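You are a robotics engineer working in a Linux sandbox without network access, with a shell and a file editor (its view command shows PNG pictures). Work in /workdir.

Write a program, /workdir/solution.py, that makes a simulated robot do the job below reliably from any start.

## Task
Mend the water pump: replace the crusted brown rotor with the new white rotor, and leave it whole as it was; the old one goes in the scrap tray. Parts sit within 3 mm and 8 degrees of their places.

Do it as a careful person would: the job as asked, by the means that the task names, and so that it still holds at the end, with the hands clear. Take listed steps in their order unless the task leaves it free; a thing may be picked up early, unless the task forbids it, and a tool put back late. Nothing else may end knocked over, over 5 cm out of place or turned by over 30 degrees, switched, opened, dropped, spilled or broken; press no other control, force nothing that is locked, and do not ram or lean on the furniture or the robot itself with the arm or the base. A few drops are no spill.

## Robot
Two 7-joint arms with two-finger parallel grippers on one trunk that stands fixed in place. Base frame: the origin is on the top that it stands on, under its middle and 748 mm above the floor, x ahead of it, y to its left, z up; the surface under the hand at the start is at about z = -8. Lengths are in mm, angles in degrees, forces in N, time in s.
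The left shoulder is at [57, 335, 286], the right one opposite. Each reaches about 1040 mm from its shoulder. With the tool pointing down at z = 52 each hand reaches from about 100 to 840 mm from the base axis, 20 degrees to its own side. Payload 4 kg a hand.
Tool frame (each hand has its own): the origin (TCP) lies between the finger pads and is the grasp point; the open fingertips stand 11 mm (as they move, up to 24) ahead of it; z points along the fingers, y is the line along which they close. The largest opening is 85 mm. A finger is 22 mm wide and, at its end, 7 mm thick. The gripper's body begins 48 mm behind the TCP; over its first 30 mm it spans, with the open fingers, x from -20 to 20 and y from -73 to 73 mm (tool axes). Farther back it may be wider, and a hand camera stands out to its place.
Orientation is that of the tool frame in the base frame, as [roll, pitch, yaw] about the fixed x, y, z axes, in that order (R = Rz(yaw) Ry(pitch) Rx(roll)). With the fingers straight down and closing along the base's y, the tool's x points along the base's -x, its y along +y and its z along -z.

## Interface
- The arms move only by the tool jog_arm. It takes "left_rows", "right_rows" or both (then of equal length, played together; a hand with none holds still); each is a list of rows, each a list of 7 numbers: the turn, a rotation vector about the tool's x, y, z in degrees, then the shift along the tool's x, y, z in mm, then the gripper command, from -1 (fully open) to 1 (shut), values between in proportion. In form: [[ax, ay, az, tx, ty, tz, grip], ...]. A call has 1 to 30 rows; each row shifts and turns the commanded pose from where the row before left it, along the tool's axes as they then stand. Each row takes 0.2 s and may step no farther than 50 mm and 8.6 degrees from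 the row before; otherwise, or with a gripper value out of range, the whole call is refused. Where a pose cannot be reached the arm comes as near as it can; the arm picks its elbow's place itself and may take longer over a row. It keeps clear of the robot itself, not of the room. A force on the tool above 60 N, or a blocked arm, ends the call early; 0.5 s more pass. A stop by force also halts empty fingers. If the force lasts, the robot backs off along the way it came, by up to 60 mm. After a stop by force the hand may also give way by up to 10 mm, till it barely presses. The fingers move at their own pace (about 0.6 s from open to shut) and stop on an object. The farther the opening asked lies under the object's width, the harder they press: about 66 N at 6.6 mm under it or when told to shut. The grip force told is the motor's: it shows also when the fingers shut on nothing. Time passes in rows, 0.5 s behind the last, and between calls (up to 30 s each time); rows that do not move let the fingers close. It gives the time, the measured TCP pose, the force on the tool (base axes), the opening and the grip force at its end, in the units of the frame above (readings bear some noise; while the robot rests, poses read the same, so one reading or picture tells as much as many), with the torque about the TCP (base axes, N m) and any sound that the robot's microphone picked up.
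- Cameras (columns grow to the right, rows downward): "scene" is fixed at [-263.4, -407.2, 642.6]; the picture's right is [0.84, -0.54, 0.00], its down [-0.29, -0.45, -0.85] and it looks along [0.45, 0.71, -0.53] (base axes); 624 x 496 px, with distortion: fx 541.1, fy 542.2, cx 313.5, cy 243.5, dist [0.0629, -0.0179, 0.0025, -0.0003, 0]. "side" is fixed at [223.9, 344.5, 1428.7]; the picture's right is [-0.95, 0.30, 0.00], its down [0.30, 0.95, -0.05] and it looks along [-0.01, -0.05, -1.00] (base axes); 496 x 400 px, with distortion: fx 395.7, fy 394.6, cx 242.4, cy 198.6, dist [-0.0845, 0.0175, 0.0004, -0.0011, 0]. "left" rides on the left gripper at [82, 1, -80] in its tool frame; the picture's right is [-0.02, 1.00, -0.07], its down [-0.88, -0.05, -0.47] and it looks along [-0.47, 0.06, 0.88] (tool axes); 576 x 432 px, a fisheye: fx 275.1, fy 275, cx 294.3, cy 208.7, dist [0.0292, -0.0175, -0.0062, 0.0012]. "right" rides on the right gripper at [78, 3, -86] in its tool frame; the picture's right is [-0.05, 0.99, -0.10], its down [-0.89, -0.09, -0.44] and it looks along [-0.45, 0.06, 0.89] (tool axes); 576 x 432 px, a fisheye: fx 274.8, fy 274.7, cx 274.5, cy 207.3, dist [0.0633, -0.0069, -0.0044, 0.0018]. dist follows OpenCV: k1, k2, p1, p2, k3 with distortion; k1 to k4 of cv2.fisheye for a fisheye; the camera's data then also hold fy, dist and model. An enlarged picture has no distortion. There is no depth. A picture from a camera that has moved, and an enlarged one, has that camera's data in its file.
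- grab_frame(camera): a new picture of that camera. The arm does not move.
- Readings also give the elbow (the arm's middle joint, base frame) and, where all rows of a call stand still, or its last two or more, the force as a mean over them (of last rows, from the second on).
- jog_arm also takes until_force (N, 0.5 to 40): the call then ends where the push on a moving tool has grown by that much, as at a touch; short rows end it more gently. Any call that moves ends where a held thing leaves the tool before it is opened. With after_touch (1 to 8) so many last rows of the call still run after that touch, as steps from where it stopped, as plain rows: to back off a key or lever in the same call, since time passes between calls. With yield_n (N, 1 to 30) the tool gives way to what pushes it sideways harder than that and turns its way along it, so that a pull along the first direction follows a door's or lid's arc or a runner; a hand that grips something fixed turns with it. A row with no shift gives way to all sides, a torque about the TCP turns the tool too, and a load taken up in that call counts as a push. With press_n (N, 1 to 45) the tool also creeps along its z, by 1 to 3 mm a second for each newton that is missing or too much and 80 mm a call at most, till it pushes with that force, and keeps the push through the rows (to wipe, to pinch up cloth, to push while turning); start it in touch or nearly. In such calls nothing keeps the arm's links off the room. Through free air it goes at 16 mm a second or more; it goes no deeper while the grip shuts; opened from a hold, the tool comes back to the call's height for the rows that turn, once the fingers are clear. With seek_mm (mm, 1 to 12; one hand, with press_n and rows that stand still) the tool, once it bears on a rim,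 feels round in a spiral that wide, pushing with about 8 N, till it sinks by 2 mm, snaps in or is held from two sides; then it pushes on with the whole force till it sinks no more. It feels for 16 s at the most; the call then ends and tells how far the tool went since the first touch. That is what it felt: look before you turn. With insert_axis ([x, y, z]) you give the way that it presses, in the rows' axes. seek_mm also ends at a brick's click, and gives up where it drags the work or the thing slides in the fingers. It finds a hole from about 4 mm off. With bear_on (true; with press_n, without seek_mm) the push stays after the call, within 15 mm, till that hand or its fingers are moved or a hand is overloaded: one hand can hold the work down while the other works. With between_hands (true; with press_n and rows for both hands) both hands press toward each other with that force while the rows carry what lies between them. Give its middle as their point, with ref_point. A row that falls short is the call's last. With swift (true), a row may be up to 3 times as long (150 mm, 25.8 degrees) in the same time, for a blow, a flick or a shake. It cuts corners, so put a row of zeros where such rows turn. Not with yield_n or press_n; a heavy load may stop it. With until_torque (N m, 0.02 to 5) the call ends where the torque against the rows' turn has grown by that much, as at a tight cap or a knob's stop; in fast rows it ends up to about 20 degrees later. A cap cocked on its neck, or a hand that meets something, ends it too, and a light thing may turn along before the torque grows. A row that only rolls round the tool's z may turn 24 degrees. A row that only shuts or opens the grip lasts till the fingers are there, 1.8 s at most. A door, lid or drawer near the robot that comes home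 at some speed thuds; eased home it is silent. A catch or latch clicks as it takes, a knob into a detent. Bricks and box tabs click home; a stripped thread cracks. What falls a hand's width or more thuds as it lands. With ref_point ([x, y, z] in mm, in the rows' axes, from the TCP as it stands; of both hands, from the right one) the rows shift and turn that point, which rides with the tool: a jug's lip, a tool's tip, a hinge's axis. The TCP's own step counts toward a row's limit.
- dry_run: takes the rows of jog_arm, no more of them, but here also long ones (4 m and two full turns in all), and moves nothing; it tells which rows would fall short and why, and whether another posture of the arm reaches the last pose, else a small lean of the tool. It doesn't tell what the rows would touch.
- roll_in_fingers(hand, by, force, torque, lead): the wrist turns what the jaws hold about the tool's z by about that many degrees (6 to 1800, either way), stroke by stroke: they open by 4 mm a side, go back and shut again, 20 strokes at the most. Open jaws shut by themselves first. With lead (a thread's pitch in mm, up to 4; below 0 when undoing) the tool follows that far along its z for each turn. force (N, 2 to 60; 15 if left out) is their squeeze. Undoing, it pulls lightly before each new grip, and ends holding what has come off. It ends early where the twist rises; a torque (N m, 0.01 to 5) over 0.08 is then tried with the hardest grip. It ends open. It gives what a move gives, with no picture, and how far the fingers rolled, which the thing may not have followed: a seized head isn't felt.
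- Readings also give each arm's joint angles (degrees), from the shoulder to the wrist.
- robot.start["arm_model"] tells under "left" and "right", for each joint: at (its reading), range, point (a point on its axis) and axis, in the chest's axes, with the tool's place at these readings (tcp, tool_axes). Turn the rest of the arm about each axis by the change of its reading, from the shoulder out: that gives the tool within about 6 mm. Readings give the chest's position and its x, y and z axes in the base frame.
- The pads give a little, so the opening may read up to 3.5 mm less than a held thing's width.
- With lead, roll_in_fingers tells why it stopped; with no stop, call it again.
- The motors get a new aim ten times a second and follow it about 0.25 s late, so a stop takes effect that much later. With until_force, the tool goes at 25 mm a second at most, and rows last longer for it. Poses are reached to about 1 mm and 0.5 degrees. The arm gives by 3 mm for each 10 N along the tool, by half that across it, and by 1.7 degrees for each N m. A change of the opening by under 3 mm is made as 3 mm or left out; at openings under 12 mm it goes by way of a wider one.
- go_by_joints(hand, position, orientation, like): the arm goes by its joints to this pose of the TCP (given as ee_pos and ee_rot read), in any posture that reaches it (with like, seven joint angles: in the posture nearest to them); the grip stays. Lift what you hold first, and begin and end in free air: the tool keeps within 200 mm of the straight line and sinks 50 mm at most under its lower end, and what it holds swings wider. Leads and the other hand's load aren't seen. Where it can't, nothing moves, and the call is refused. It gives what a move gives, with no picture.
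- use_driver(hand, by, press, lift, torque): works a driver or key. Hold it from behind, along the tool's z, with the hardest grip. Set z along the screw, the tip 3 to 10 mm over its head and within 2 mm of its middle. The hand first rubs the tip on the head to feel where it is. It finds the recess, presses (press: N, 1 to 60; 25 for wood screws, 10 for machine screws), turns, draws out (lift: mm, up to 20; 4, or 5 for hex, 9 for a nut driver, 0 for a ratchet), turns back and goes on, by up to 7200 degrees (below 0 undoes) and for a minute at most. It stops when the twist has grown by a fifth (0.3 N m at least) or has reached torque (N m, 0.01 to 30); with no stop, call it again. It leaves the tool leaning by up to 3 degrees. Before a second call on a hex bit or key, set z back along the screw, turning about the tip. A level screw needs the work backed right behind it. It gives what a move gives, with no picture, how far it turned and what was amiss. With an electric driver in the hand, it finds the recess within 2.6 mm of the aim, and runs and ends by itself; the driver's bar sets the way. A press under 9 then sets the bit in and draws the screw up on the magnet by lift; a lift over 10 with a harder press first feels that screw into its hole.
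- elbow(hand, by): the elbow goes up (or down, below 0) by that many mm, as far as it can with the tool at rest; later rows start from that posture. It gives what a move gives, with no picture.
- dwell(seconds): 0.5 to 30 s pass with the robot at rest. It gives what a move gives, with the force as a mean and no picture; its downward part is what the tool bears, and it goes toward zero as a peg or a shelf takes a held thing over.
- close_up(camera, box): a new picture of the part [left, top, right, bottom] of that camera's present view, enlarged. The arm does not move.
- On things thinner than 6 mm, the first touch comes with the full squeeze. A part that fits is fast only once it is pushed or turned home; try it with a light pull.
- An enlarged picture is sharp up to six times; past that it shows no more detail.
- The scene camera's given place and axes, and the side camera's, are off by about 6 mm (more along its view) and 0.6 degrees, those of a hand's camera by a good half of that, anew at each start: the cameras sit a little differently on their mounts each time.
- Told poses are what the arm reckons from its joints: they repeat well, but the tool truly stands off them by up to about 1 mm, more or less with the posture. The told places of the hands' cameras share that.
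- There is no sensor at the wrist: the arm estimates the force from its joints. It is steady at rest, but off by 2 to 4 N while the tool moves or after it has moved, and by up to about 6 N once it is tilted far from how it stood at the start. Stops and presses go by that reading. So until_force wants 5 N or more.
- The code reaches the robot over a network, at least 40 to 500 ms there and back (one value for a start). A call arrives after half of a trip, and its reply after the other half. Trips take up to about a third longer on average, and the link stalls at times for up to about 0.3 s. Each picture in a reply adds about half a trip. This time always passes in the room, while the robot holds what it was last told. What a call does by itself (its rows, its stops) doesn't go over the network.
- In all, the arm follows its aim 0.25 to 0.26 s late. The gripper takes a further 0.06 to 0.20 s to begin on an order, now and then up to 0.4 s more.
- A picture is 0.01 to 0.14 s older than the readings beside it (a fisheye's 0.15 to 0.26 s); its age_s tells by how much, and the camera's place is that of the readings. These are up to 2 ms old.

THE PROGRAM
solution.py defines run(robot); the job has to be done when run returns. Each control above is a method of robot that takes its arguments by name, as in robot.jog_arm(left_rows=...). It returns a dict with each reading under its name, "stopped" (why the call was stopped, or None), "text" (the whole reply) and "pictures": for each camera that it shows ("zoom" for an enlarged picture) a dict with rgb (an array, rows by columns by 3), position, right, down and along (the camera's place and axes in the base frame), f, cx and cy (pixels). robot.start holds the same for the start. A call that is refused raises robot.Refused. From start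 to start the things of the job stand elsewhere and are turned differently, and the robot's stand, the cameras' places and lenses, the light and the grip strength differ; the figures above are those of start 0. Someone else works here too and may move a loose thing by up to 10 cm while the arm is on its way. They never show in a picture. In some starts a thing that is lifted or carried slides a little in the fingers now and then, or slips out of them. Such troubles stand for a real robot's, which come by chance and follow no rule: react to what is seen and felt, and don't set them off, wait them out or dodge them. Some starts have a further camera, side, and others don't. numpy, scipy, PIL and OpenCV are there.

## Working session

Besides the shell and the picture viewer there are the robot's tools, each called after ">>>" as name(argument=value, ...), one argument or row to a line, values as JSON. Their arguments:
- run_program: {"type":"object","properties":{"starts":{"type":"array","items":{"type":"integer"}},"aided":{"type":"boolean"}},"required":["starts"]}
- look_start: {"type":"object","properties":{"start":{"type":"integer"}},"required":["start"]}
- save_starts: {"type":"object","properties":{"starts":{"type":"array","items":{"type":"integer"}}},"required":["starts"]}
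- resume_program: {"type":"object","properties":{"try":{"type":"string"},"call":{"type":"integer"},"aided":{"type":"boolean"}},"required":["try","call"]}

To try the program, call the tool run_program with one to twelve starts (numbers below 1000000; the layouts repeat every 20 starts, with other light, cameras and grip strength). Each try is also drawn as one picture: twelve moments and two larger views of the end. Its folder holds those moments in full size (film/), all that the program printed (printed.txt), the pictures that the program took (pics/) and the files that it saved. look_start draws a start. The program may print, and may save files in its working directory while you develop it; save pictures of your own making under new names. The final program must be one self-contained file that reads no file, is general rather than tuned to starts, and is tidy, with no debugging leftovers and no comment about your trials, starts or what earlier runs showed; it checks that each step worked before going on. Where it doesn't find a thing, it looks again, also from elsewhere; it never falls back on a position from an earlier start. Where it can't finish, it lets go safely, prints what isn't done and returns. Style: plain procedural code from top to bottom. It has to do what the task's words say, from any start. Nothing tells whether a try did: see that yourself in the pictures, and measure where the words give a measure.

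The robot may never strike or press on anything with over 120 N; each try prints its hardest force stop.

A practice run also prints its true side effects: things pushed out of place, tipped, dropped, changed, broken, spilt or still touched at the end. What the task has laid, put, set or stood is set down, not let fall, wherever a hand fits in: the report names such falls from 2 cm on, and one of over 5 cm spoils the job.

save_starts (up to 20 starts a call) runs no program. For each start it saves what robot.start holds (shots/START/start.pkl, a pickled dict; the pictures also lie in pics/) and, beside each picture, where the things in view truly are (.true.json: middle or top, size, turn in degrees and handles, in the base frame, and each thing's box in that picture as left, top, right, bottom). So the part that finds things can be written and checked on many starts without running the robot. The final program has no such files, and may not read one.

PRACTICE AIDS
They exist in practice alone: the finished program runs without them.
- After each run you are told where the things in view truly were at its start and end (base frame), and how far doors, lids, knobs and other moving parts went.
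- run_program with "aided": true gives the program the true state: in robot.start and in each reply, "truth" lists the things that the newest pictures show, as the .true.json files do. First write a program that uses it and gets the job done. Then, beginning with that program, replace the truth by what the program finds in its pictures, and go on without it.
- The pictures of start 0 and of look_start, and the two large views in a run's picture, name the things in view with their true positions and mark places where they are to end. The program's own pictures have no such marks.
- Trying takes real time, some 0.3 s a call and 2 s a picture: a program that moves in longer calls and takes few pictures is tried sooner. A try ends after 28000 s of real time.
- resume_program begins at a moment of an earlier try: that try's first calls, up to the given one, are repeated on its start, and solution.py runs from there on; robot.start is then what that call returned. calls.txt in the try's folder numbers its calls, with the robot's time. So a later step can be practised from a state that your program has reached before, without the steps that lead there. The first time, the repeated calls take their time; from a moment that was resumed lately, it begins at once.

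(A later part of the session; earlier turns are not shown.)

View /workdir/pics/m.png

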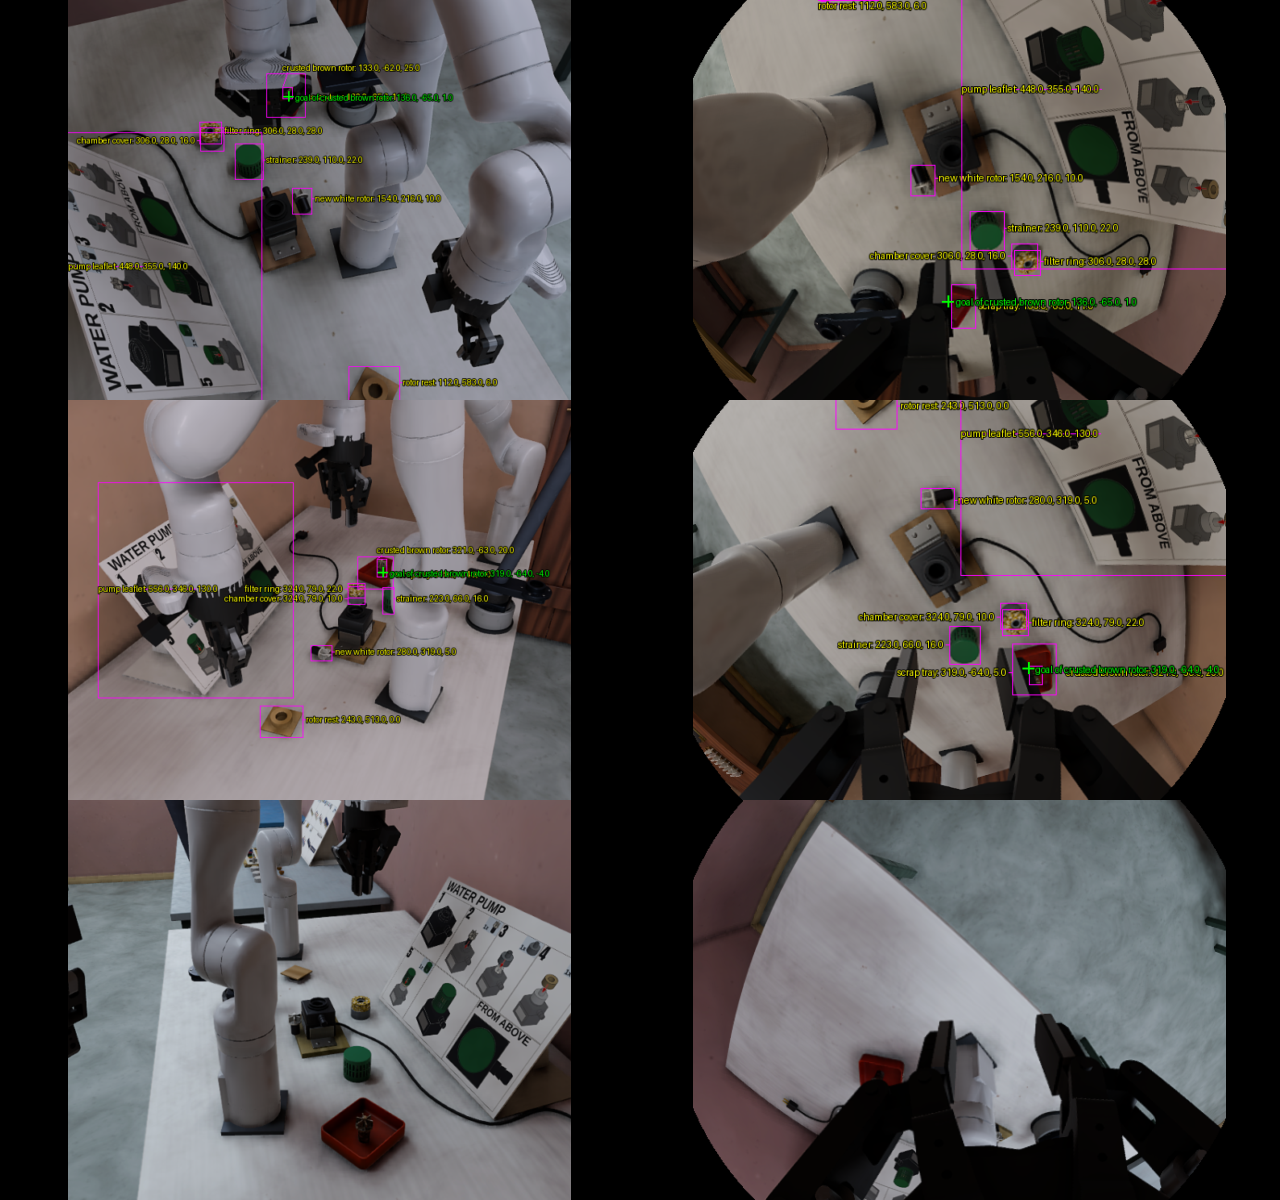

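```bash
cd /workdir && wc -l src/*.py && cat build.sh && cat src/a_head.py src/b_parts.py src/c_geom.py
```

```text
   15 src/a_head.py
   52 src/b_parts.py
  109 src/c_geom.py
  183 src/d_fit.py
  395 src/e_motion.py
   35 src/f_pics.py
  125 src/g_map.py
  285 src/h_find.py
  331 src/i_task.py
   45 src/y_begin.py
 1575 total
#!/bin/bash
cd /workdir; cat src/*.py dev/dbg.py > lib.py
if [ "$1" = final ]; then cat src/*.py | grep -v '#DBG' > solution.py; else cp lib.py solution.py; fi
python dev/names.py
"""Mend the water pump: swap its crusted rotor for the new one and close it again.

Lengths are in mm and angles in degrees. A pose is a 4 x 4 matrix in the base frame;
a part's own frame has its origin in the middle of its foot and z along its axis.
"""
import itertools
import re
from contextlib import suppress
from types import SimpleNamespace

import cv2
import numpy as np
from scipy.optimize import least_squares
from scipy.spatial.transform import Rotation

# The parts. tubes: (inner radius, outer radius, bottom, top); rims: (radius, height) of sharp edges;
# vanes: (length, half thickness, bottom, top); rests: the tilts at which the part can lie; width: between
# the pads; bite: from the fingertips to the middle of the grip; hold, waist: the height of that middle in a grip
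# straight from above and in any other; seat: the foot's height over the table in the whole pump; guide: how
# far above its seat the part can first meet the pump.
ROTOR = dict(tubes=[(0, 9.1, 0.6, 29.2), (0, 14, 29.2, 32), (0, 4, 32, 47)],
             rims=[(9.1, 0.6), (14, 29.2), (14, 32), (4, 47), (3, 48)], vanes=(13.7, 0.9, 32, 43.8), rests=[81],
             height=48, radius=14, width=25, bite=4.5, hold=39, waist=32, seat=50, guide=33)
RING = dict(tubes=[(10, 21, 0, 18)], rims=[(21, 0), (21, 18), (10, 0), (10, 18)], rests=[90],
            height=18, radius=21, width=42, bite=6.5, hold=10, waist=15.5, seat=99, guide=16)
COVER = dict(tubes=[(19.5, 22, 0, 19), (6, 22, 19, 21), (6, 9, 21, 36)],
             rims=[(22, 0), (19.5, 0), (22, 21), (9, 21), (9, 36), (6, 36)], rests=[90, 131, 180],
             height=36, radius=22, width=44, bite=7, hold=11, waist=17, seat=78, guide=21, snaps=True)
STRAINER = dict(tubes=[(23, 26, 0.5, 45), (0, 26, 45, 47)], rims=[(26, 0.5), (23, 0), (26, 47), (25, 48)],
                rests=[90, 180], height=48, radius=26, width=52, bite=13, hold=30, waist=30, seat=74, guide=44,
                snaps=True)
BOTH = dict(COVER, tubes=COVER["tubes"] + [(10, 21, 21, 39)], rims=COVER["rims"] + [(21, 21), (21, 39), (10, 39)],
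            rests=[91, 180], height=39)
BOTH["halves"] = (dict(BOTH, sides=BOTH["tubes"][3:], rims=BOTH["rims"][6:]),
                  dict(BOTH, sides=COVER["tubes"], rims=COVER["rims"]))
PARTS = {"strainer": STRAINER, "filter ring": RING, "cover": COVER, "cover with the ring": BOTH,
         "old rotor": ROTOR, "new rotor": ROTOR}

BOARD, TRAY_FLOOR = 12, 4

# Upright blocks: (x, y, yaw, half length, half width, rounding, height over the table).
PUMP_BLOCKS = [(0, 0, 0, 68, 48, 0, BOARD), (0, 0, 0, 36, 32, 0, 74), (46, 0, 0, 18, 9, 0, 66),
               (0, 0, 0, 0, 0, 23, 83)]
ROBOT_BLOCKS = [(0, 0, 0, 0, 0, 57, 80), (-8, 0, 0, 88, 30, 0, 118), (0, 0, 0, 0, 0, 22, 1200)]

HANDS = ("left", "right")
UPPER_ARM, FOREARM, HAND_LENGTH = 421, 314.4, 309.5
LOW, CRUISE, HIGH = 30, 220, 365
FOLDED = 230
HOVER = 55
SPARE = 18
TRIES = 8
FOUND, SURE = 0.6, 0.8

# The map of the table top: rows run along x, columns along y.
CELL, MAP_CORNER = 2.0, np.array([-160.0, -840.0])
MAP = MAP_CORNER + CELL * np.dstack(np.mgrid[:460, :840])


class Mishap(Exception):
    """A step did not go as planned."""


class Missing(Mishap):
    """A thing can't be found anywhere."""


# ---------------------------------------------------------------- geometry

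def first(items):
    return items[0]


def make_pose(place, turn=np.eye(3)):
    pose = np.eye(4)
    pose[:3, :3], pose[:3, 3] = turn, place
    return pose


def turned(x=0.0, y=0.0, z=0.0):
    return Rotation.from_rotvec([x, y, z], degrees=True).as_matrix()


def shifted(pose, x=0.0, y=0.0, z=0.0):
    return make_pose(pose[:3, 3] + [x, y, z], pose[:3, :3])


def apply(pose, points):
    return np.asarray(points, float) @ pose[:3, :3].T + pose[:3, 3]


def wrap(angle):
    return (angle + 180) % 360 - 180


def bearing(vector):
    return np.degrees(np.arctan2(vector[1], vector[0]))


def tilt_of(pose):
    return np.degrees(np.arccos(np.clip(pose[2, 2], -1, 1)))


def apart(a, b):
    """Distance and angle between two poses."""
    return (np.linalg.norm(a[:3, 3] - b[:3, 3]),
            np.degrees(Rotation.from_matrix(a[:3, :3].T @ b[:3, :3]).magnitude()))


def camera_axes(picture):
    return np.array([picture["right"], picture["down"], picture["along"]], float).T


def project(picture, points):
    """Pixels of points in the base frame; what the lens can't see lands far outside."""
    q = (np.asarray(points, float) - picture["position"]) @ camera_axes(picture)
    off = np.hypot(q[..., 0], q[..., 1]) + 1e-9
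    angle = np.arctan2(off, q[..., 2])
    k = picture.get("dist")
    if picture.get("model") == "fisheye":
        a2 = angle ** 2
        scale = angle * (1 + a2 * (k[0] + a2 * (k[1] + a2 * (k[2] + a2 * k[3])))) / off
        x, y, seen = q[..., 0] * scale, q[..., 1] * scale, angle < 1.0
    else:
        depth = np.maximum(q[..., 2], 1e-3)
        x, y, seen = q[..., 0] / depth, q[..., 1] / depth, angle < 1.4
        if k is not None:
            r2 = np.minimum(x * x + y * y, 4)
            scale = 1 + r2 * (k[0] + r2 * (k[1] + r2 * k[4]))
            x, y = (x * scale + 2 * k[2] * x * y + k[3] * (r2 + 2 * x * x),
                    y * scale + 2 * k[3] * x * y + k[2] * (r2 + 2 * y * y))
            seen = angle < 0.9
    pixels = np.stack([picture["cx"] + picture["f"] * x, picture["cy"] + picture.get("fy", picture["f"]) * y], -1)
    return np.where(seen[..., None], pixels, -1e4)


def in_frame(picture, pixels, margin=0):
    rows, columns = picture["rgb"].shape[:2]
    return np.all((pixels >= margin) & (pixels <= np.array([columns, rows]) - 1 - margin), axis=-1)


def sample(image, pixels):
    """Values of an image at a two-dimensional array of pixels."""
    return cv2.remap(image, pixels.astype(np.float32), None, cv2.INTER_LINEAR, borderMode=cv2.BORDER_REPLICATE)


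def fingertip(opening):
    """How far the fingertips stand ahead of the TCP."""
    return np.sqrt(57.15 ** 2 - (opening / 2 - 5.2) ** 2) - 32.6


def pointing_down(place, yaw, lean=0.0):
    """A tool pose; its camera lies toward yaw, and a lean above 0 raises the camera."""
    return make_pose(place, turned(z=yaw) @ turned(x=180) @ turned(y=lean))


def yaw_and_swing(pose):
    """A tool's orientation as a turn about the vertical and a swing away from pointing down."""
    turn = pose[:3, :3] @ turned(x=180)
    _, _, z, w = Rotation.from_matrix(turn).as_quat()
    yaw = wrap(2 * np.degrees(np.arctan2(z, w)))
    return yaw, Rotation.from_matrix(turned(z=-yaw) @ turn).as_rotvec(degrees=True)


def between(start, end, step=35.0, long_way=False):
    """Tool poses on the straight way from start to end, each one row from the last."""
    (yaw, swing), (end_yaw, end_swing) = yaw_and_swing(start), yaw_and_swing(end)
    turn = wrap(end_yaw - yaw)
    turn -= long_way * np.copysign(360, turn)
    way = end[:3, 3] - start[:3, 3]
    count = int(max(np.linalg.norm(way) / step, (abs(turn) + np.linalg.norm(end_swing - swing)) / 8)) + 1
    return [make_pose(start[:3, 3] + s * way,
                      turned(z=yaw + s * turn) @ turned(*(swing + s * (end_swing - swing))) @ turned(x=180))
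            for s in np.arange(1, count + 1) / count]
```

```bash
cd /workdir && cat src/d_fit.py src/e_motion.py
```

```text
# ---------------------------------------------------------------- fitting a part's outline to pictures

def with_edges(picture):
    """Add the picture's colour gradient, in units of its own grain."""
    smooth = cv2.GaussianBlur(np.sqrt(picture["rgb"].astype(np.float32) + 10), (0, 0), 1.2)
    slope = np.dstack([cv2.Sobel(smooth, -1, 1, 0), cv2.Sobel(smooth, -1, 0, 1)])
    grain = np.percentile(np.linalg.norm(slope[::3, ::3], axis=2), 35)
    return dict(picture, slope=slope / max(grain, 0.12), maps={})


def edge_strength(picture, pixels, normals):
    """Gradient across an expected edge, less the gradient along it."""
    slope = sample(picture["slope"], pixels)
    nx, ny = normals[..., :1], normals[..., 1:]
    across = np.linalg.norm(slope[..., :3] * nx + slope[..., 3:] * ny, axis=-1)
    along = np.linalg.norm(slope[..., 3:] * nx - slope[..., :3] * ny, axis=-1)
    return np.maximum(across - 1.5 * along, 0)


def inside_part(part, points):
    r, z = np.hypot(points[..., 0], points[..., 1]), points[..., 2]
    solid = np.zeros(r.shape, bool)
    for inner, outer, low, high in part["tubes"]:
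        solid |= (r >= inner * 1.01) & (r < outer - 0.1) & (z > low + 0.05) & (z < high - 0.05)
    if "vanes" in part:
        length, half, low, high = part["vanes"]
        side = r * np.sin((np.arctan2(points[..., 1], points[..., 0]) + np.pi / 6) % (np.pi / 3) - np.pi / 6)
        solid |= (r < length - 0.1) & (np.abs(side) < half - 0.1) & (z > low) & (z < high - 0.1)
    return solid


def inside_fingers(opening, points):
    x, y, back = np.abs(points[..., 0]), np.abs(points[..., 1]) - opening / 2, fingertip(opening) - points[..., 2]
    return (((x < 12) & (y > -1) & (y < 16) & (back > -1))
            | ((x < 20) & (y > -1) & (y < 34) & (back > 36)) | ((x < 30) & (y < 34) & (points[..., 2] < -47)))


def outline(part, pose, picture, spacing=1.2):
    """Points on the part's edges that the picture should show (part frame), and their normals in it."""
    eye = apply(np.linalg.inv(pose), picture["position"])
    points, tangents, lines = [], [], []
    for radius, z in part["rims"]:
        a = np.linspace(0, 2 * np.pi, int(2 * np.pi * radius / spacing), endpoint=False)
        points.append(np.c_[radius * np.cos(a), radius * np.sin(a), np.full(len(a), z)])
        tangents.append(np.c_[-np.sin(a), np.cos(a), np.zeros(len(a))])
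    for _, radius, low, high in part.get("sides", part["tubes"]):
        if np.hypot(*eye[:2]) > radius and high - low > 4:
            for side in (-1, 1):
                a = np.arctan2(eye[1], eye[0]) + side * np.arccos(radius / np.hypot(*eye[:2]))
                lines.append([[radius * np.cos(a), radius * np.sin(a), z] for z in (low, high)])
    if "vanes" in part:
        length, half, low, high = part["vanes"]
        vane = [[[length, -half, high], [length, half, high]]]
        for y in (-half, half):
            vane += [[[4.5, y, high], [length, y, high]], [[length, y, low], [length, y, high]]]
        for angle in range(0, 360, 60):
            lines += list(np.array(vane) @ turned(z=angle).T)
    for start, end in np.array(lines, float).reshape(-1, 2, 3):
        length = np.linalg.norm(end - start)
        count = max(2, int(length / spacing))
        points.append(start + (np.arange(count)[:, None] + 0.5) / count * (end - start))
        tangents.append(np.tile((end - start) / length, (count, 1)))
    points, tangents = np.vstack(points), np.vstack(tangents)
    sight = (eye - points) / np.linalg.norm(eye - points, axis=1, keepdims=True)
    rays = points[:, None] + sight[:, None] * np.r_[0.4, 0.8, 1.3, 2:60:1.0][:, None]
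    hidden = inside_part(part, rays)
    if "tool" in picture:
        hidden |= inside_fingers(picture["opening"], apply(np.linalg.inv(picture["tool"]) @ pose, rays))
    pixels = project(picture, apply(pose, points))
    run = project(picture, apply(pose, points + 0.1 * tangents)) - pixels
    keep = ~hidden.any(1) & in_frame(picture, pixels, 4) & (np.abs((sight * tangents).sum(1)) < 0.95)
    normals = np.c_[-run[:, 1], run[:, 0]] / (np.linalg.norm(run, axis=1, keepdims=True) + 1e-9)
    return points[keep], normals[keep]


def middle_of(part, pose):
    return apply(pose, [0, 0, part["height"] / 2])


def pixels_per_mm(picture, place):
    return picture["f"] / max((place - picture["position"]) @ picture["along"], 1)


def nearest_edges(part, pose, picture, reach):
    """The outline's points, their normals, the best edge pixel within reach of each and how clear it is."""
    points, normals = outline(part, pose, picture)
    if len(points) == 0:
        return points, normals, normals, np.zeros(0)
    pixels = project(picture, apply(pose, points))
    span = max(2.0, reach * pixels_per_mm(picture, middle_of(part, pose)))
    steps = np.linspace(-span, span, 2 * int(2.5 * span) + 1)
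    strength = edge_strength(picture, pixels[:, None] + steps[:, None] * normals[:, None], normals[:, None])
    peak = np.zeros(strength.shape, bool)
    peak[:, 1:-1] = (strength[:, 1:-1] > strength[:, :-2]) & (strength[:, 1:-1] >= strength[:, 2:])
    best = np.argmax(peak * np.sqrt(strength) * np.exp(-(steps / span) ** 2), axis=1)
    found = (peak * strength)[np.arange(len(best)), best]
    return points, normals, pixels + steps[best, None] * normals, np.clip((found - 0.7) / 2, 0, 1)


def match(part, pose, picture):
    """Share of the part's outline that lies on edges of the picture."""
    clear = nearest_edges(part, pose, picture, 0.4)[3]
    return clear.sum() / max(len(clear), 80)


def nudged(part, pose, change):
    """The pose after a shift and a turn (base axes) about the part's middle."""
    middle = middle_of(part, pose)
    turn = turned(*change[3:])
    return make_pose(middle + change[:3] + turn @ (pose[:3, 3] - middle), turn @ pose[:3, :3])


def remounted(picture, change):
    """The picture with its camera shifted and turned along the camera's own axes."""
    axes = camera_axes(picture)
    right, down, along = (axes @ turned(*change[3:])).T
    return dict(picture, position=picture["position"] + axes @ change[:3], right=right, down=down, along=along)


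def edge_maps(picture, blur):
    """The picture's edges in twelve directions, blurred by so many pixels."""
    if blur not in picture["maps"]:
        rows, columns = picture["rgb"].shape[:2]
        grid = np.dstack(np.meshgrid(np.arange(columns), np.arange(rows)))
        maps = np.dstack([cv2.GaussianBlur(edge_strength(picture, grid, np.float32([np.cos(a), np.sin(a)])), (0, 0), blur)
                          for a in np.arange(12) * np.pi / 12])
        picture["maps"][blur] = maps / (maps + 2)
    return picture["maps"][blur]


def rough_fit(part, poses, picture, span, axes):
    """Slide each pose over a grid along two axes; gives the poses at their best places, the best first."""
    step = np.clip(span / 15, 0.6, 1.4)
    line = step * np.arange(-round(span / step), round(span / step) + 1)
    shifts = np.array(list(itertools.product(line, line))) @ axes
    maps = edge_maps(picture, max(1, round(0.45 * step * pixels_per_mm(picture, poses[0][:3, 3]))))
    results = []
    for pose in poses:
        points, normals = outline(part, pose, picture, 2.0)
        pixels = project(picture, apply(pose, points)[None] + shifts[:, None])
        seen = in_frame(picture, pixels)
        at = np.rint(pixels * seen[..., None]).astype(int)
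        way = np.rint(np.arctan2(normals[:, 1], normals[:, 0]) / np.pi * 12).astype(int) % 12
        score = (maps[at[..., 1], at[..., 0], way] * seen).sum(1) / max(len(points), 50)
        results.append((score.max(), shifted(pose, *shifts[np.argmax(score)])))
    return [pose for _, pose in sorted(results, key=first, reverse=True)]


def fine_fit(part, pose, picture, freedom):
    """Least-squares fit of the outline; the rows of freedom are the pose's likely changes. Gives (match, pose)."""
    scale, free, x = pixels_per_mm(picture, pose[:3, 3]), np.eye(len(freedom)), np.zeros(len(freedom))
    for reach in (2.0, 1.5, 1.2, 0.9, 0.7, 0.5, 0.5):
        points, normals, found, clear = nearest_edges(part, nudged(part, pose, x @ freedom), picture, reach)
        miss, *tried = (((project(picture, apply(nudged(part, pose, at @ freedom), points)) - found) * normals).sum(1)
                        / scale for at in (x, *(x + 0.01 * free)))
        slopes = (np.array(tried) - miss) / 0.01
        change = np.zeros(len(free))
        for _ in range(5):
            weighted = slopes * clear / (1 + ((miss + change @ slopes) / (0.3 * reach)) ** 2) ** 2 / 0.3 ** 2
            change = -np.linalg.solve(weighted @ slopes.T + free, weighted @ miss + x)
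        x = x + change
    pose = nudged(part, pose, x @ freedom)
    return match(part, pose, picture), pose


def best_fit(part, poses, picture, span, play, axes=np.eye(3)[:2]):
    """The best (match, pose) near any of the poses; play is how far height and tilt may be off."""
    fits = [(0, poses[0])]
    for pose in rough_fit(part, poses, picture, span, axes)[:6 + len(poses) // 24] if picture else ():
        freedom = np.vstack([np.diag([5, 5, *play, play[1], 6 * np.hypot(*pose[:2, 2])]),
                             [0, 0, 0, *(6 * pose[:3, 2] * ("vanes" in part))]])
        if "halves" in part:
            ring, cover = part["halves"]
            ring_score, pose = fine_fit(ring, pose, picture, freedom)
            across = pose[:3, :2].T
            score, pose = fine_fit(cover, rough_fit(cover, [pose], picture, 1.2, across)[0], picture,
                                   np.c_[across, 0 * across])
            fits.append(((score + ring_score) / 2, pose))
        else:
            fits.append(fine_fit(part, pose, picture, freedom))
    return max(fits, key=first)


# ---------------------------------------------------------------- moving an arm

def call(job, control, **arguments):
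    try:
        reply = getattr(job.robot, control)(**arguments)
    except job.robot.Refused as why:
        raise Mishap(f"{control} was refused: {why}") from why
    job.readings.update({name: value for name, value in reply.items() if name.startswith(HANDS)})
    for line in reply["text"].splitlines():
        job.heard += re.findall("snap|pop", line) if line.startswith("heard") else []
    log_call(job, control, arguments, reply) #DBG
    return reply


def tool_pose(job, hand):
    turn = Rotation.from_euler("xyz", job.readings[hand + "_ee_rot"], degrees=True).as_matrix()
    return make_pose(job.readings[hand + "_ee_pos"], turn)


def gap(job, hand):
    return job.readings[hand + "_finger_gap"]


def wrist_roll(job, hand):
    return job.roll_sign[hand] * job.readings[hand + "_joint angles"][6]


def rows_through(job, hand, poses):
    rows = []
    for before, after in zip([job.aim[hand]] + poses, poses):
        step = np.linalg.inv(before) @ after
        rows.append([*Rotation.from_matrix(step[:3, :3]).as_rotvec(degrees=True), *step[:3, 3],
                     np.clip(1 - 2 * job.opening[hand] / 85, -1, 1)])
    return {hand + "_rows": np.array(rows).tolist()}


def jog(job, hand, poses, **options):
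    """Move through the poses; tells whether a touch that was asked for ended the move."""
    for done in range(0, len(poses), 30):
        start, stretch = job.aim[hand], poses[done:done + 30]
        reply = call(job, "jog_arm", **rows_through(job, hand, stretch), **options)
        why = reply["stopped"] or ("a pose was out of reach" if "out of reach" in reply["text"] else "")
        job.aim[hand] = tool_pose(job, hand) if why or "press_n" in options else stretch[-1]
        if "left the tool" in why:
            return lose(job, hand) if hand in job.held else move(job, hand, poses[-1], 8)
        if "as was asked" in why or (why and "seek_mm" in options):
            return True
        if "blocked" in why or "passed its limit" in why:
            back_off(job, hand, [start] + stretch)
        if why:
            raise Mishap(why)
    return False


def back_off(job, hand, way):
    """Go back a little along a way on which the arm has met something, and remember the place if it is high."""
    here = job.aim[hand]
    if here[2, 3] > CRUISE - 20:
        job.bumps.append(here[:3, 3])
    reached = np.argmin([sum(apart(here, pose)) for pose in way])
    call(job, "jog_arm", **rows_through(job, hand, between(here, way[max(0, reached - 2)])))
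    job.aim[hand] = tool_pose(job, hand)


def lose(job, hand):
    name = job.held.pop(hand)[0]
    job.last_seen[name] = tool_pose(job, hand)[:2, 3]
    raise Mishap(f"the {name} left the fingers")


def move(job, hand, target, step=25.0, **options):
    return jog(job, hand, between(job.aim[hand], target, step), **options)


def settle(job, hand, target, within=0.7):
    """Correct the tool, in free air, till it reads the target."""
    for _ in range(4):
        distance, angle = apart(tool_pose(job, hand), target)
        if distance < within and angle < 0.8:
            break
        job.aim[hand] = tool_pose(job, hand)
        jog(job, hand, between(job.aim[hand], target) + [target])


def set_opening(job, hand, opening):
    if opening != job.opening[hand]:
        job.opening[hand] = opening
        jog(job, hand, [job.aim[hand]])


def feel_down(job, hand, target, force=6):
    return move(job, hand, target, 2.0, until_force=force)


# ---------------------------------------------------------------- finding a way

def arm_joints(job, hand, poses):
    """The elbow's and the wrist's places, from the shoulder, for tool poses with the elbow up."""
    wrist = poses[:, :3, 3] - HAND_LENGTH * poses[:, :3, 2] - job.shoulder[hand]
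    span, out = np.linalg.norm(wrist, axis=1), np.linalg.norm(wrist[:, :2], axis=1)
    rise = np.arctan2(wrist[:, 2], out) + np.arccos(
        np.clip((UPPER_ARM ** 2 + span ** 2 - FOREARM ** 2) / (2 * UPPER_ARM * span), -1, 1))
    return UPPER_ARM * np.c_[wrist[:, :2] * (np.cos(rise) / out)[:, None], np.sin(rise)], wrist


def elbow_at(job, hand, pose):
    return job.shoulder[hand] + arm_joints(job, hand, pose[None])[0][0]


def arm_posture(job, hand, poses):
    """Shoulder-to-wrist span, wrist bend and wrist roll for tool poses."""
    poses = np.array(poses)
    elbow, wrist = arm_joints(job, hand, poses)
    forearm = np.einsum("ni,nij->jn", wrist - elbow, poses[:, :3, :3])
    return np.linalg.norm(wrist, axis=1), np.degrees(np.arctan2(np.hypot(*forearm[:2]), forearm[2])), bearing(forearm)


def in_reach(job, hand, poses, spare=0):
    span, bend, roll = arm_posture(job, hand, poses)
    return bool(np.all((span > 250 + spare) & (span < 726 - spare) & (bend < 113) & (abs(roll) < 162 - spare))
                and np.all(abs(np.diff(roll)) < 150))


def hand_balls(opening):
    """Balls (x, y, z, radius) that cover the hand, in the tool frame."""
    tip, half = fingertip(opening), opening / 2
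    quarter = [(6, half + 4, tip - 5, 5), (4, half + 7, tip - 16, 9), (4, half + 9, tip - 30, 10),
               (4, half + 17, tip - 46, 16), (4, half / 2 + 38, -42, 16), (4, 57, -62, 17), (4, 57, -82, 15),
               (0, 25, -68, 22)]
    rest = [(0, 0, -105, 42), (0, 0, -150, 44), (0, 0, -200, 46), (0, 0, -255, 50), (0, 0, -310, 60),
            (84, 0, -92, 27), (55, 0, -110, 20), (55, 25, -160, 28), (55, -25, -160, 28), (-42, 0, -100, 28)]
    return np.array([(a * x, b * y, z, r) for x, y, z, r in quarter for a in (-1, 1) for b in (-1, 1)] + rest)


def carried_balls(job, hand):
    """Balls that cover the hand and what it holds."""
    balls = hand_balls(gap(job, hand))
    if hand not in job.held:
        return balls
    name, load = job.held[hand]
    part = PARTS[name]
    a, r = np.arange(8) * np.pi / 4, part["radius"] - 5
    points = np.vstack([np.c_[r * np.cos(a), r * np.sin(a), np.full(8, z)] for z in (5, part["height"] - 5)])
    return np.vstack([balls, np.c_[apply(load, points), np.full(16, 7)]])


def blocks(job, skip=()):
    """Everything that is known to stand on the table, as upright blocks."""
    found = list(ROBOT_BLOCKS)
    for x, y, _ in job.shoulder.values():
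        found += [(x, y, 0, 54, 54, 0, 14), (x, y, 0, 0, 0, 52, 350)]
    if job.pump is not None and "pump" not in skip:
        yaw = bearing(job.pump[:, 0])
        found += [(*apply(job.pump, [x, y, 0])[:2], yaw, *size) for x, y, _, *size in PUMP_BLOCKS]
        found += [(*job.pump[:2, 3], 0, 0, 0, PARTS[name]["radius"], PARTS[name]["seat"] + PARTS[name]["height"])
                  for name in job.fitted if name not in skip]
    if job.tray is not None and "tray" not in skip:
        x, y, yaw, length, width = job.tray
        for a, b in ((1, 0), (-1, 0), (0, 1), (0, -1)):
            middle = turned(z=yaw)[:2, :2] @ [a * (length - 3), b * (width - 3)] + [x, y]
            found.append((*middle, yaw, 3 if a else length, 3 if b else width, 0, 30))
        found.append((*job.tray, 0, 4))
    for name, pose in job.loose.items():
        if name not in skip:
            part = PARTS[name]
            middle, across = middle_of(part, pose), np.hypot(*pose[:2, 2])
            top = middle[2] - job.table + abs(pose[2, 2]) * part["height"] / 2 + across * part["radius"]
            rounding = part["radius"] * abs(pose[2, 2])
            found.append((*middle[:2], bearing(pose[:, 2]), across * part["height"] / 2, part["radius"] - rounding,
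                          rounding, top))
    return found


def beside(block, points):
    """Level distance of points from a block, below 0 inside it."""
    x, y, yaw, length, width, rounding, _ = block
    over = np.abs((points[..., :2] - [x, y]) @ turned(z=yaw)[:2, :2]) - [length, width]
    return np.linalg.norm(np.maximum(over, 0), axis=-1) + np.minimum(over.max(-1), 0) - rounding


def on_map(layer, points):
    cells = np.clip(np.rint((points[..., :2] - MAP_CORNER) / CELL).astype(int), 0, np.array(layer.shape) - 1)
    return layer[cells[..., 0], cells[..., 1]]


def ball_places(poses, balls):
    poses = np.array(poses)
    return np.einsum("nij,bj->nbi", poses[:, :3, :3], balls[:, :3]) + poses[:, None, :3, 3]


def clearance(job, poses, balls, skip=()):
    """The least room between the balls, carried by the tool through the poses, and the things on the table."""
    places = ball_places(poses, balls)
    height = places[..., 2] - job.table
    room = (height - on_map(job.relief, places)) / 1.7
    for block in blocks(job, skip):
        out, up = beside(block, places), height - block[6]
        room = np.minimum(room, np.hypot(np.maximum(out, 0), np.maximum(up, 0)) + np.minimum(np.maximum(out, up), 0))
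    return (room - balls[:, 3]).min()


def over_table(job, pose, balls):
    return (apply(pose, balls[:, :3])[:, 2] - balls[:, 3]).min() - job.table


def within_joints(job, hand, poses):
    """Whether the arm, by its model, can go on from where it is through the poses."""
    span, bend, roll = arm_posture(job, hand, [job.aim[hand]] + poses)
    roll = np.unwrap(roll, period=360) + 360 * round((wrist_roll(job, hand) - roll[0]) / 360)
    return (abs(roll).max() < max(168, abs(roll[0]) + 2) and bend.max() < max(115, bend[0] + 1)
            and min(246, span[0] - 1) < span.min() and span.max() < max(730, span[0] + 1))


def rehearse(job, hand, poses):
    """What the robot's own dry run says of a way."""
    picks = sorted(set(np.linspace(0, len(poses) - 1, 30).round().astype(int)))
    try:
        return call(job, "dry_run", **rows_through(job, hand, [poses[i] for i in picks]))["text"]
    except Mishap:
        return "would fall short"


def nears_bump(job, way):
    """Whether a way leads back to where an arm was once blocked."""
    distances = [np.linalg.norm(np.array(way)[:, :3, 3] - bump, axis=1) for bump in job.bumps]
    return any(distance.min() < min(70, distance[0] - 5) for distance in distances)


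def ways(job, hand, target):
    """Clear ways to the target: up, across and down, or else straight."""
    start, base, balls = job.aim[hand], job.shoulder[hand][:2], carried_balls(job, hand)
    lowest = max(pose[2, 3] + max(0, LOW - over_table(job, pose, balls)) for pose in (start, target))
    sides = [pose[:2, 3] - base for pose in (start, target)]
    outward = sum(side / np.linalg.norm(side) for side in sides)
    middle = (start[:2, 3] + target[:2, 3]) / 2
    vias = [middle, base + 300 * outward / np.linalg.norm(outward), middle + [90, 0], np.array([280, 0.15 * base[1]])]
    wanted = min(15, clearance(job, [start, target], balls) - 1)

    def clear(way):
        return clearance(job, way, balls) >= wanted and not nears_bump(job, [start] + way)

    def arch(via, long_way, height):
        up, down = (shifted(pose, z=height - pose[2, 3]) for pose in (start, target))
        across = between(up, down, long_way=long_way)
        if via is not middle:
            turning = make_pose([*via, height], across[(len(across) - 1) // 2][:3, :3])
            across = between(up, turning) + between(turning, down)
        return between(start, up) + across + between(down, target)

    heights = sorted({max(lowest, min(lowest + z, HIGH)) for z in (0, 30, 60, 100, 160)})
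    for choice in itertools.product(vias, (False, True)):
        yield from itertools.islice(filter(clear, (arch(*choice, height) for height in heights)), 1)
    yield from filter(clear, [between(start, target)])


def go_along(job, hand, way):
    """Move along a way; where the tool swings far, stop now and then to mind the elbow."""
    stages = 1 + int(np.linalg.norm(way[-1][:3, 2] - way[0][:3, 2]) / 0.3)
    for stage, poses in enumerate(np.array_split(np.array(way + way[-1:]), stages)):
        if stage:
            tuck_elbow(job, hand, 50)
        jog(job, hand, between(job.aim[hand], poses[0]) + list(poses[1:]))
    settle(job, hand, way[-1], 2.5)


def follow(job, hand, target, onward=()):
    """Go to the target by a way from which the arm can also go onward; tells whether there was one."""
    if apart(job.aim[hand], tool_pose(job, hand))[0] > 3:
        job.aim[hand] = tool_pose(job, hand)
    tuck_elbow(job, hand, 60 if hand in job.held else 15)
    tail = [pose for a, b in zip([target, *onward], onward) for pose in between(a, b)]
    for way in ways(job, hand, target):
        if not within_joints(job, hand, way + tail):
            continue
        verdict = rehearse(job, hand, way + tail)
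        if "no clear posture" in verdict:
            break
        if "fall short" not in verdict:
            go_along(job, hand, way)
            return True
    log("no way", hand, target) #DBG
    return False


def arm_bearing(job, hand, place):
    return bearing(place[:2] - job.shoulder[hand][:2])


def untwist(job, hand, pose):
    """Go by the joints to a pose in free air, with the arm in one upright plane; tells whether it could."""
    (elbow,), (wrist,) = arm_joints(job, hand, pose[None])
    _, (bend,), (roll,) = arm_posture(job, hand, [pose])
    way, sign = bearing(wrist), job.roll_sign[hand]
    upper, fore = (bearing((link @ turned(z=way))[::-2]) for link in (elbow, wrist - elbow))
    try:
        call(job, "go_by_joints", hand=hand, position=pose[:3, 3].tolist(),
             orientation=Rotation.from_matrix(pose[:3, :3]).as_euler("xyz", degrees=True).tolist(),
             like=np.array([sign * way, upper, 0, fore - upper, 0, bend, sign * roll]).tolist())
    except Mishap:
        log("go_by_joints refused") #DBG
        return False
    job.aim[hand] = tool_pose(job, hand)
    return True


def tuck_elbow(job, hand, slack):
    """Bring back an elbow that has wandered aside by more than the slack."""
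    pose = job.aim[hand]
    twist = abs(job.readings[hand + "_joint angles"][2])
    aside = np.linalg.norm(elbow_at(job, hand, pose) - job.readings[hand + "_elbow"])
    if twist > 50:
        move(job, hand, shifted(pose, z=max(0, CRUISE - 60 - pose[2, 3])))
        untwist(job, hand, job.aim[hand])
    elif max(twist - 15, aside) > slack and clearance(job, [pose], carried_balls(job, hand)) > 10 + twist / 3:
        untwist(job, hand, pose)


def draw_in(job, hand):
    """Bring a hand from where it hangs at the start toward its shoulder."""
    if hand not in job.drawn_in:
        job.drawn_in.add(hand)
        way = arm_bearing(job, hand, job.aim[hand][:, 3])
        place = job.shoulder[hand] + 310 * turned(z=way)[:, 0]
        pose = pointing_down([*place[:2], HIGH], way + np.clip(wrist_roll(job, hand), -120, 120))
        if not untwist(job, hand, pose):
            follow(job, hand, pose)


def from_arm(job, hand, target, place):
    """Level distance of a place from the arm when that reaches to the target."""
    wrist = apply(target, [0, 0, -HAND_LENGTH])
    arm = np.vstack([np.linspace(job.shoulder[hand], wrist, 20), target[:3, 3]])
    return np.linalg.norm(arm[:, :2] - place[:2], axis=1).min()


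def beyond_table(job, pose):
    """How far the hand stands out over what isn't known to be open table."""
    return on_map(job.beyond, apply(pose, hand_balls(85)[:, :3])).max()


def folded(job, hand, way, roll, out=FOLDED):
    """The tool pose of an arm that points a way, drawn in toward its shoulder."""
    return pointing_down([*(job.shoulder[hand] + out * turned(z=way)[:, 0])[:2], CRUISE], way + np.clip(roll, -80, 80))


def swing(job, hand, target):
    """Where the way to a target passes close by the shoulder, turn the empty arm toward it folded."""
    ends = job.aim[hand][:2, 3], target[:2, 3]
    way, new_way = (arm_bearing(job, hand, end) for end in ends)
    closest = np.linalg.norm(np.linspace(*ends, 20) - job.shoulder[hand][:2], axis=1).min()
    if hand in job.held or abs(wrap(new_way - way)) < 25 or closest > FOLDED + 60:
        return
    before = folded(job, hand, way, wrist_roll(job, hand))
    after = folded(job, hand, new_way, arm_posture(job, hand, [target])[2][0])
    if apart(job.aim[hand], before)[0] < 30 or follow(job, hand, before):
        untwist(job, hand, after)


def make_room(job, hand, target):
    """Take the other arm aside if it is near where this hand is going; tells whether it is out of the way."""
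    def room(place):
        return from_arm(job, hand, target, place)

    idle = other(hand)
    if room(job.aim[idle][:, 3]) > 270 and room(job.readings[idle + "_elbow"]) > min(230, room(job.shoulder[idle]) - 30):
        return True
    draw_in(job, idle)
    choices = []
    for out, way in itertools.product(FOLDED + np.array([0, 60, 110]), range(-100, 101, 10)):
        pose = folded(job, idle, way, wrist_roll(job, idle), out)
        crowding = (max(0, 370 - room(pose[:, 3])) + 2 * max(0, 240 - room(elbow_at(job, idle, pose)))
                    + 2 * max(0, 150 - np.linalg.norm(pose[:2, 3])))
        overhang = max(0, beyond_table(job, pose))
        if out == FOLDED or overhang < 10:
            choices.append((crowding + 0.3 * overhang + 0.1 * apart(job.aim[idle], pose)[0], pose))
    for _, pose in sorted(choices, key=first)[:4]:
        swing(job, idle, pose)
        if apart(job.aim[idle], pose)[0] < 30 or follow(job, idle, pose):
            break
    return room(job.aim[idle][:, 3]) > 200


def travel(job, hand, target, onward=()):
    """Take a hand to a target, from which it can go onward; tells whether it could."""
    draw_in(job, hand)
    if not make_room(job, hand, target):
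        return False
    swing(job, hand, target)
    return follow(job, hand, target, onward)


def other(hand):
    return HANDS[1 - HANDS.index(hand)]
```

```bash
cd /workdir && cat src/f_pics.py src/g_map.py
```

```text
# ---------------------------------------------------------------- taking pictures

def as_mounted(job, hand, picture):
    return dict(remounted(picture, job.mount[hand]), tool=tool_pose(job, hand), opening=gap(job, hand))


def hand_camera(job, hand, tool):
    """The data of a hand's camera with the tool at a pose."""
    lens = job.lens[hand]
    carried = tool @ np.linalg.inv(lens["tool"])
    right, down, along = (carried[:3, :3] @ camera_axes(lens)).T
    return remounted(dict(lens, position=apply(carried, lens["position"]), right=right, down=down, along=along),
                     job.mount[hand])


def wide_picture(job, hand):
    return as_mounted(job, hand, call(job, "grab_frame", camera=hand)["pictures"][hand])


def zoom(job, name, camera, place, radius):
    """A camera's enlarged picture of what lies round a place."""
    pixel = project(camera, place)
    half = max(radius * camera["f"] / np.linalg.norm(place - camera["position"]), 36)
    box = np.clip([pixel - half, pixel + half], 0, camera["rgb"].shape[1::-1]).astype(int).ravel().tolist()
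    return call(job, "close_up", camera=name, box=box)["pictures"]["zoom"]


def close_picture(job, hand, place, radius):
    """A hand's enlarged picture of a place, or None where that is out of view."""
    camera = hand_camera(job, hand, tool_pose(job, hand))
    if not in_frame(camera, project(camera, place), 6):
        return None
    return with_edges(as_mounted(job, hand, zoom(job, hand, camera, place, radius)))


# ---------------------------------------------------------------- mapping the table

def depth_in(mask):
    return cv2.distanceTransform(mask.astype(np.uint8), cv2.DIST_L2, 5).clip(0, 1000) * CELL


def grown(mask, radius):
    return depth_in(~mask) <= radius


def opened(mask, radius):
    return grown(depth_in(mask) > radius, radius)


def closed(mask, radius):
    return depth_in(grown(mask, radius)) > radius


def peaks(layer, least, spacing):
    """Places where a layer of the map is highest, the highest first."""
    layer = layer.astype(float)
    while layer.max() > least:
        place = MAP[np.unravel_index(np.argmax(layer), layer.shape)]
        layer[np.linalg.norm(MAP - place, axis=2) < spacing] = least
        yield place


def blobs(mask, least, most):
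    """The places covered by each patch of the mask whose area lies in a range, the largest first."""
    _, labels, stats, _ = cv2.connectedComponentsWithStats(mask.astype(np.uint8), connectivity=4)
    areas = stats[:, cv2.CC_STAT_AREA] * CELL ** 2
    return [labels == i for i in np.argsort(-areas) if i and least <= areas[i] <= most]


def patches(mask, least, most=np.inf):
    return sum(blobs(mask, least, most), np.zeros(mask.shape)) > 0


def top_view(job, picture, height=0):
    """The picture laid on the map at a height: colours as log ratios to the table's, and where it shows any."""
    points = np.dstack([MAP, np.full(MAP.shape[:2], job.table + height)])
    pixels = project(picture, points)
    shown = in_frame(picture, pixels, 2)
    if "tool" in picture:
        rays = (points - picture["position"]) @ picture["tool"][:3, :3]
        shown &= rays[..., 0] > -0.55 * rays[..., 2]
    colours = sample(np.log(picture["rgb"].astype(np.float32) + 8), pixels)
    near = np.linalg.norm(MAP[shown] - [200, 0], axis=1)
    return colours - np.median(colours[shown][near <= np.percentile(near, 45)], axis=0), shown


def hidden_by(job, picture, things, margin=0):
    """The part of the map that blocks hide from a camera."""
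    mask = np.zeros(MAP.shape[:2], np.uint8)
    foot, height = np.array(picture["position"][:2]), picture["position"][2] - job.table
    a = np.radians(np.arange(5, 360, 10))
    circle = np.c_[np.cos(a), np.sin(a)]
    for x, y, yaw, length, width, rounding, top in things:
        rim = (np.sign(circle) * [length, width] + circle * (rounding + margin)) @ turned(z=yaw)[:2, :2].T + [x, y]
        corners = np.vstack([rim, foot + (rim - foot) * height / max(height - top, 0.05 * height)])
        cv2.fillConvexPoly(mask, cv2.convexHull(np.rint((corners - MAP_CORNER) / CELL).astype(np.int32)[:, ::-1]), 1)
    return mask > 0


def bare_table(tint, shown, known=False):
    """Where a top view shows the plain table; small plain patches count only if they adjoin known table."""
    smooth = cv2.GaussianBlur(tint, (0, 0), 1.0)
    rough = cv2.morphologyEx(smooth, cv2.MORPH_GRADIENT, np.ones((3, 3))).max(2) > 0.11
    plain = opened(shown & ~rough & (np.ptp(smooth, axis=2) < 0.22) & (smooth.mean(2) > -0.9), 6)
    return plain & patches(plain | (known & (depth_in(shown) < 8)), 110 ** 2)


def chart(job, picture):
    """Enter in the map what a wide picture shows besides the known things."""
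    tint, shown = top_view(job, picture)
    bare = bare_table(tint, shown, job.seen & (job.beyond < 0))
    hidden = hidden_by(job, picture, blocks(job), 8)
    job.seen |= bare & ~hidden
    shown = depth_in(shown) > 8
    job.charted |= shown
    job.clutter = np.where(shown, ~bare, job.clutter) & ~hidden
    bulky = patches(closed(opened(job.clutter, 10), 30), 90 ** 2)
    table = job.charted & ~grown(bulky, 20)
    table = next(iter(blobs(table, 0, np.inf)), table)
    job.beyond = depth_in(~table) - depth_in(table)
    depth = depth_in(job.clutter)
    job.relief = np.where(job.beyond > 0, np.minimum(1.4 * job.beyond, 290), np.where(depth > 5, depth.clip(0, 18), -200))
    return job.clutter & shown


def green_places(job, pictures):
    """Where the strainer on the pump may be, the likeliest first."""
    votes = np.zeros(MAP.shape[:2], np.float32)
    for picture in pictures:
        tint, shown = top_view(job, picture, PARTS["strainer"]["seat"] + 28)
        green = shown & (tint[..., 1] - tint[..., ::2].max(2) > 0.2)
        for patch in blobs(closed(green, 6), 28 ** 2, 110 ** 2):
            votes += np.exp(-(np.linalg.norm(MAP - MAP[patch].mean(0), axis=2) / 25) ** 2)
    return list(peaks(np.tanh(votes) * np.exp(-MAP[..., 0].clip(250) / 250), 0.1, 50))


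def tray_in(job, picture):
    """The red tray's middle, yaw, half length and half width, or None."""
    tint, shown = top_view(job, picture, 27)
    red = shown & (tint[..., 0] - tint[..., 1] > 0.55) & (tint[..., 1] - tint[..., 2] < 0.5 * (tint[..., 0] - tint[..., 1]))
    for patch in blobs(closed(red, 6), 80 ** 2, 135 ** 2):
        (x, y), size, yaw = cv2.minAreaRect(MAP[patch].astype(np.float32))
        if 75 < min(size) and max(size) < 160:
            return x, y, yaw, size[0] / 2, size[1] / 2
    return None


def pump_yaw(job, picture, place):
    """The way that the pump's spout points, from the outline of its board and the dark spout."""
    covered = ~bare_table(*top_view(job, picture))
    light = top_view(job, picture, 58)[0].max(2)

    def score(yaw):
        board = hidden_by(job, picture, [(*place, yaw, *PUMP_BLOCKS[0][3:])], 5)
        spout = place + np.outer(np.arange(40, 60), turned(z=yaw)[:2, 0])
        return covered[board].mean() - 0.02 * on_map(light, spout).mean()

    return max(range(-180, 180, 3), key=score)
```

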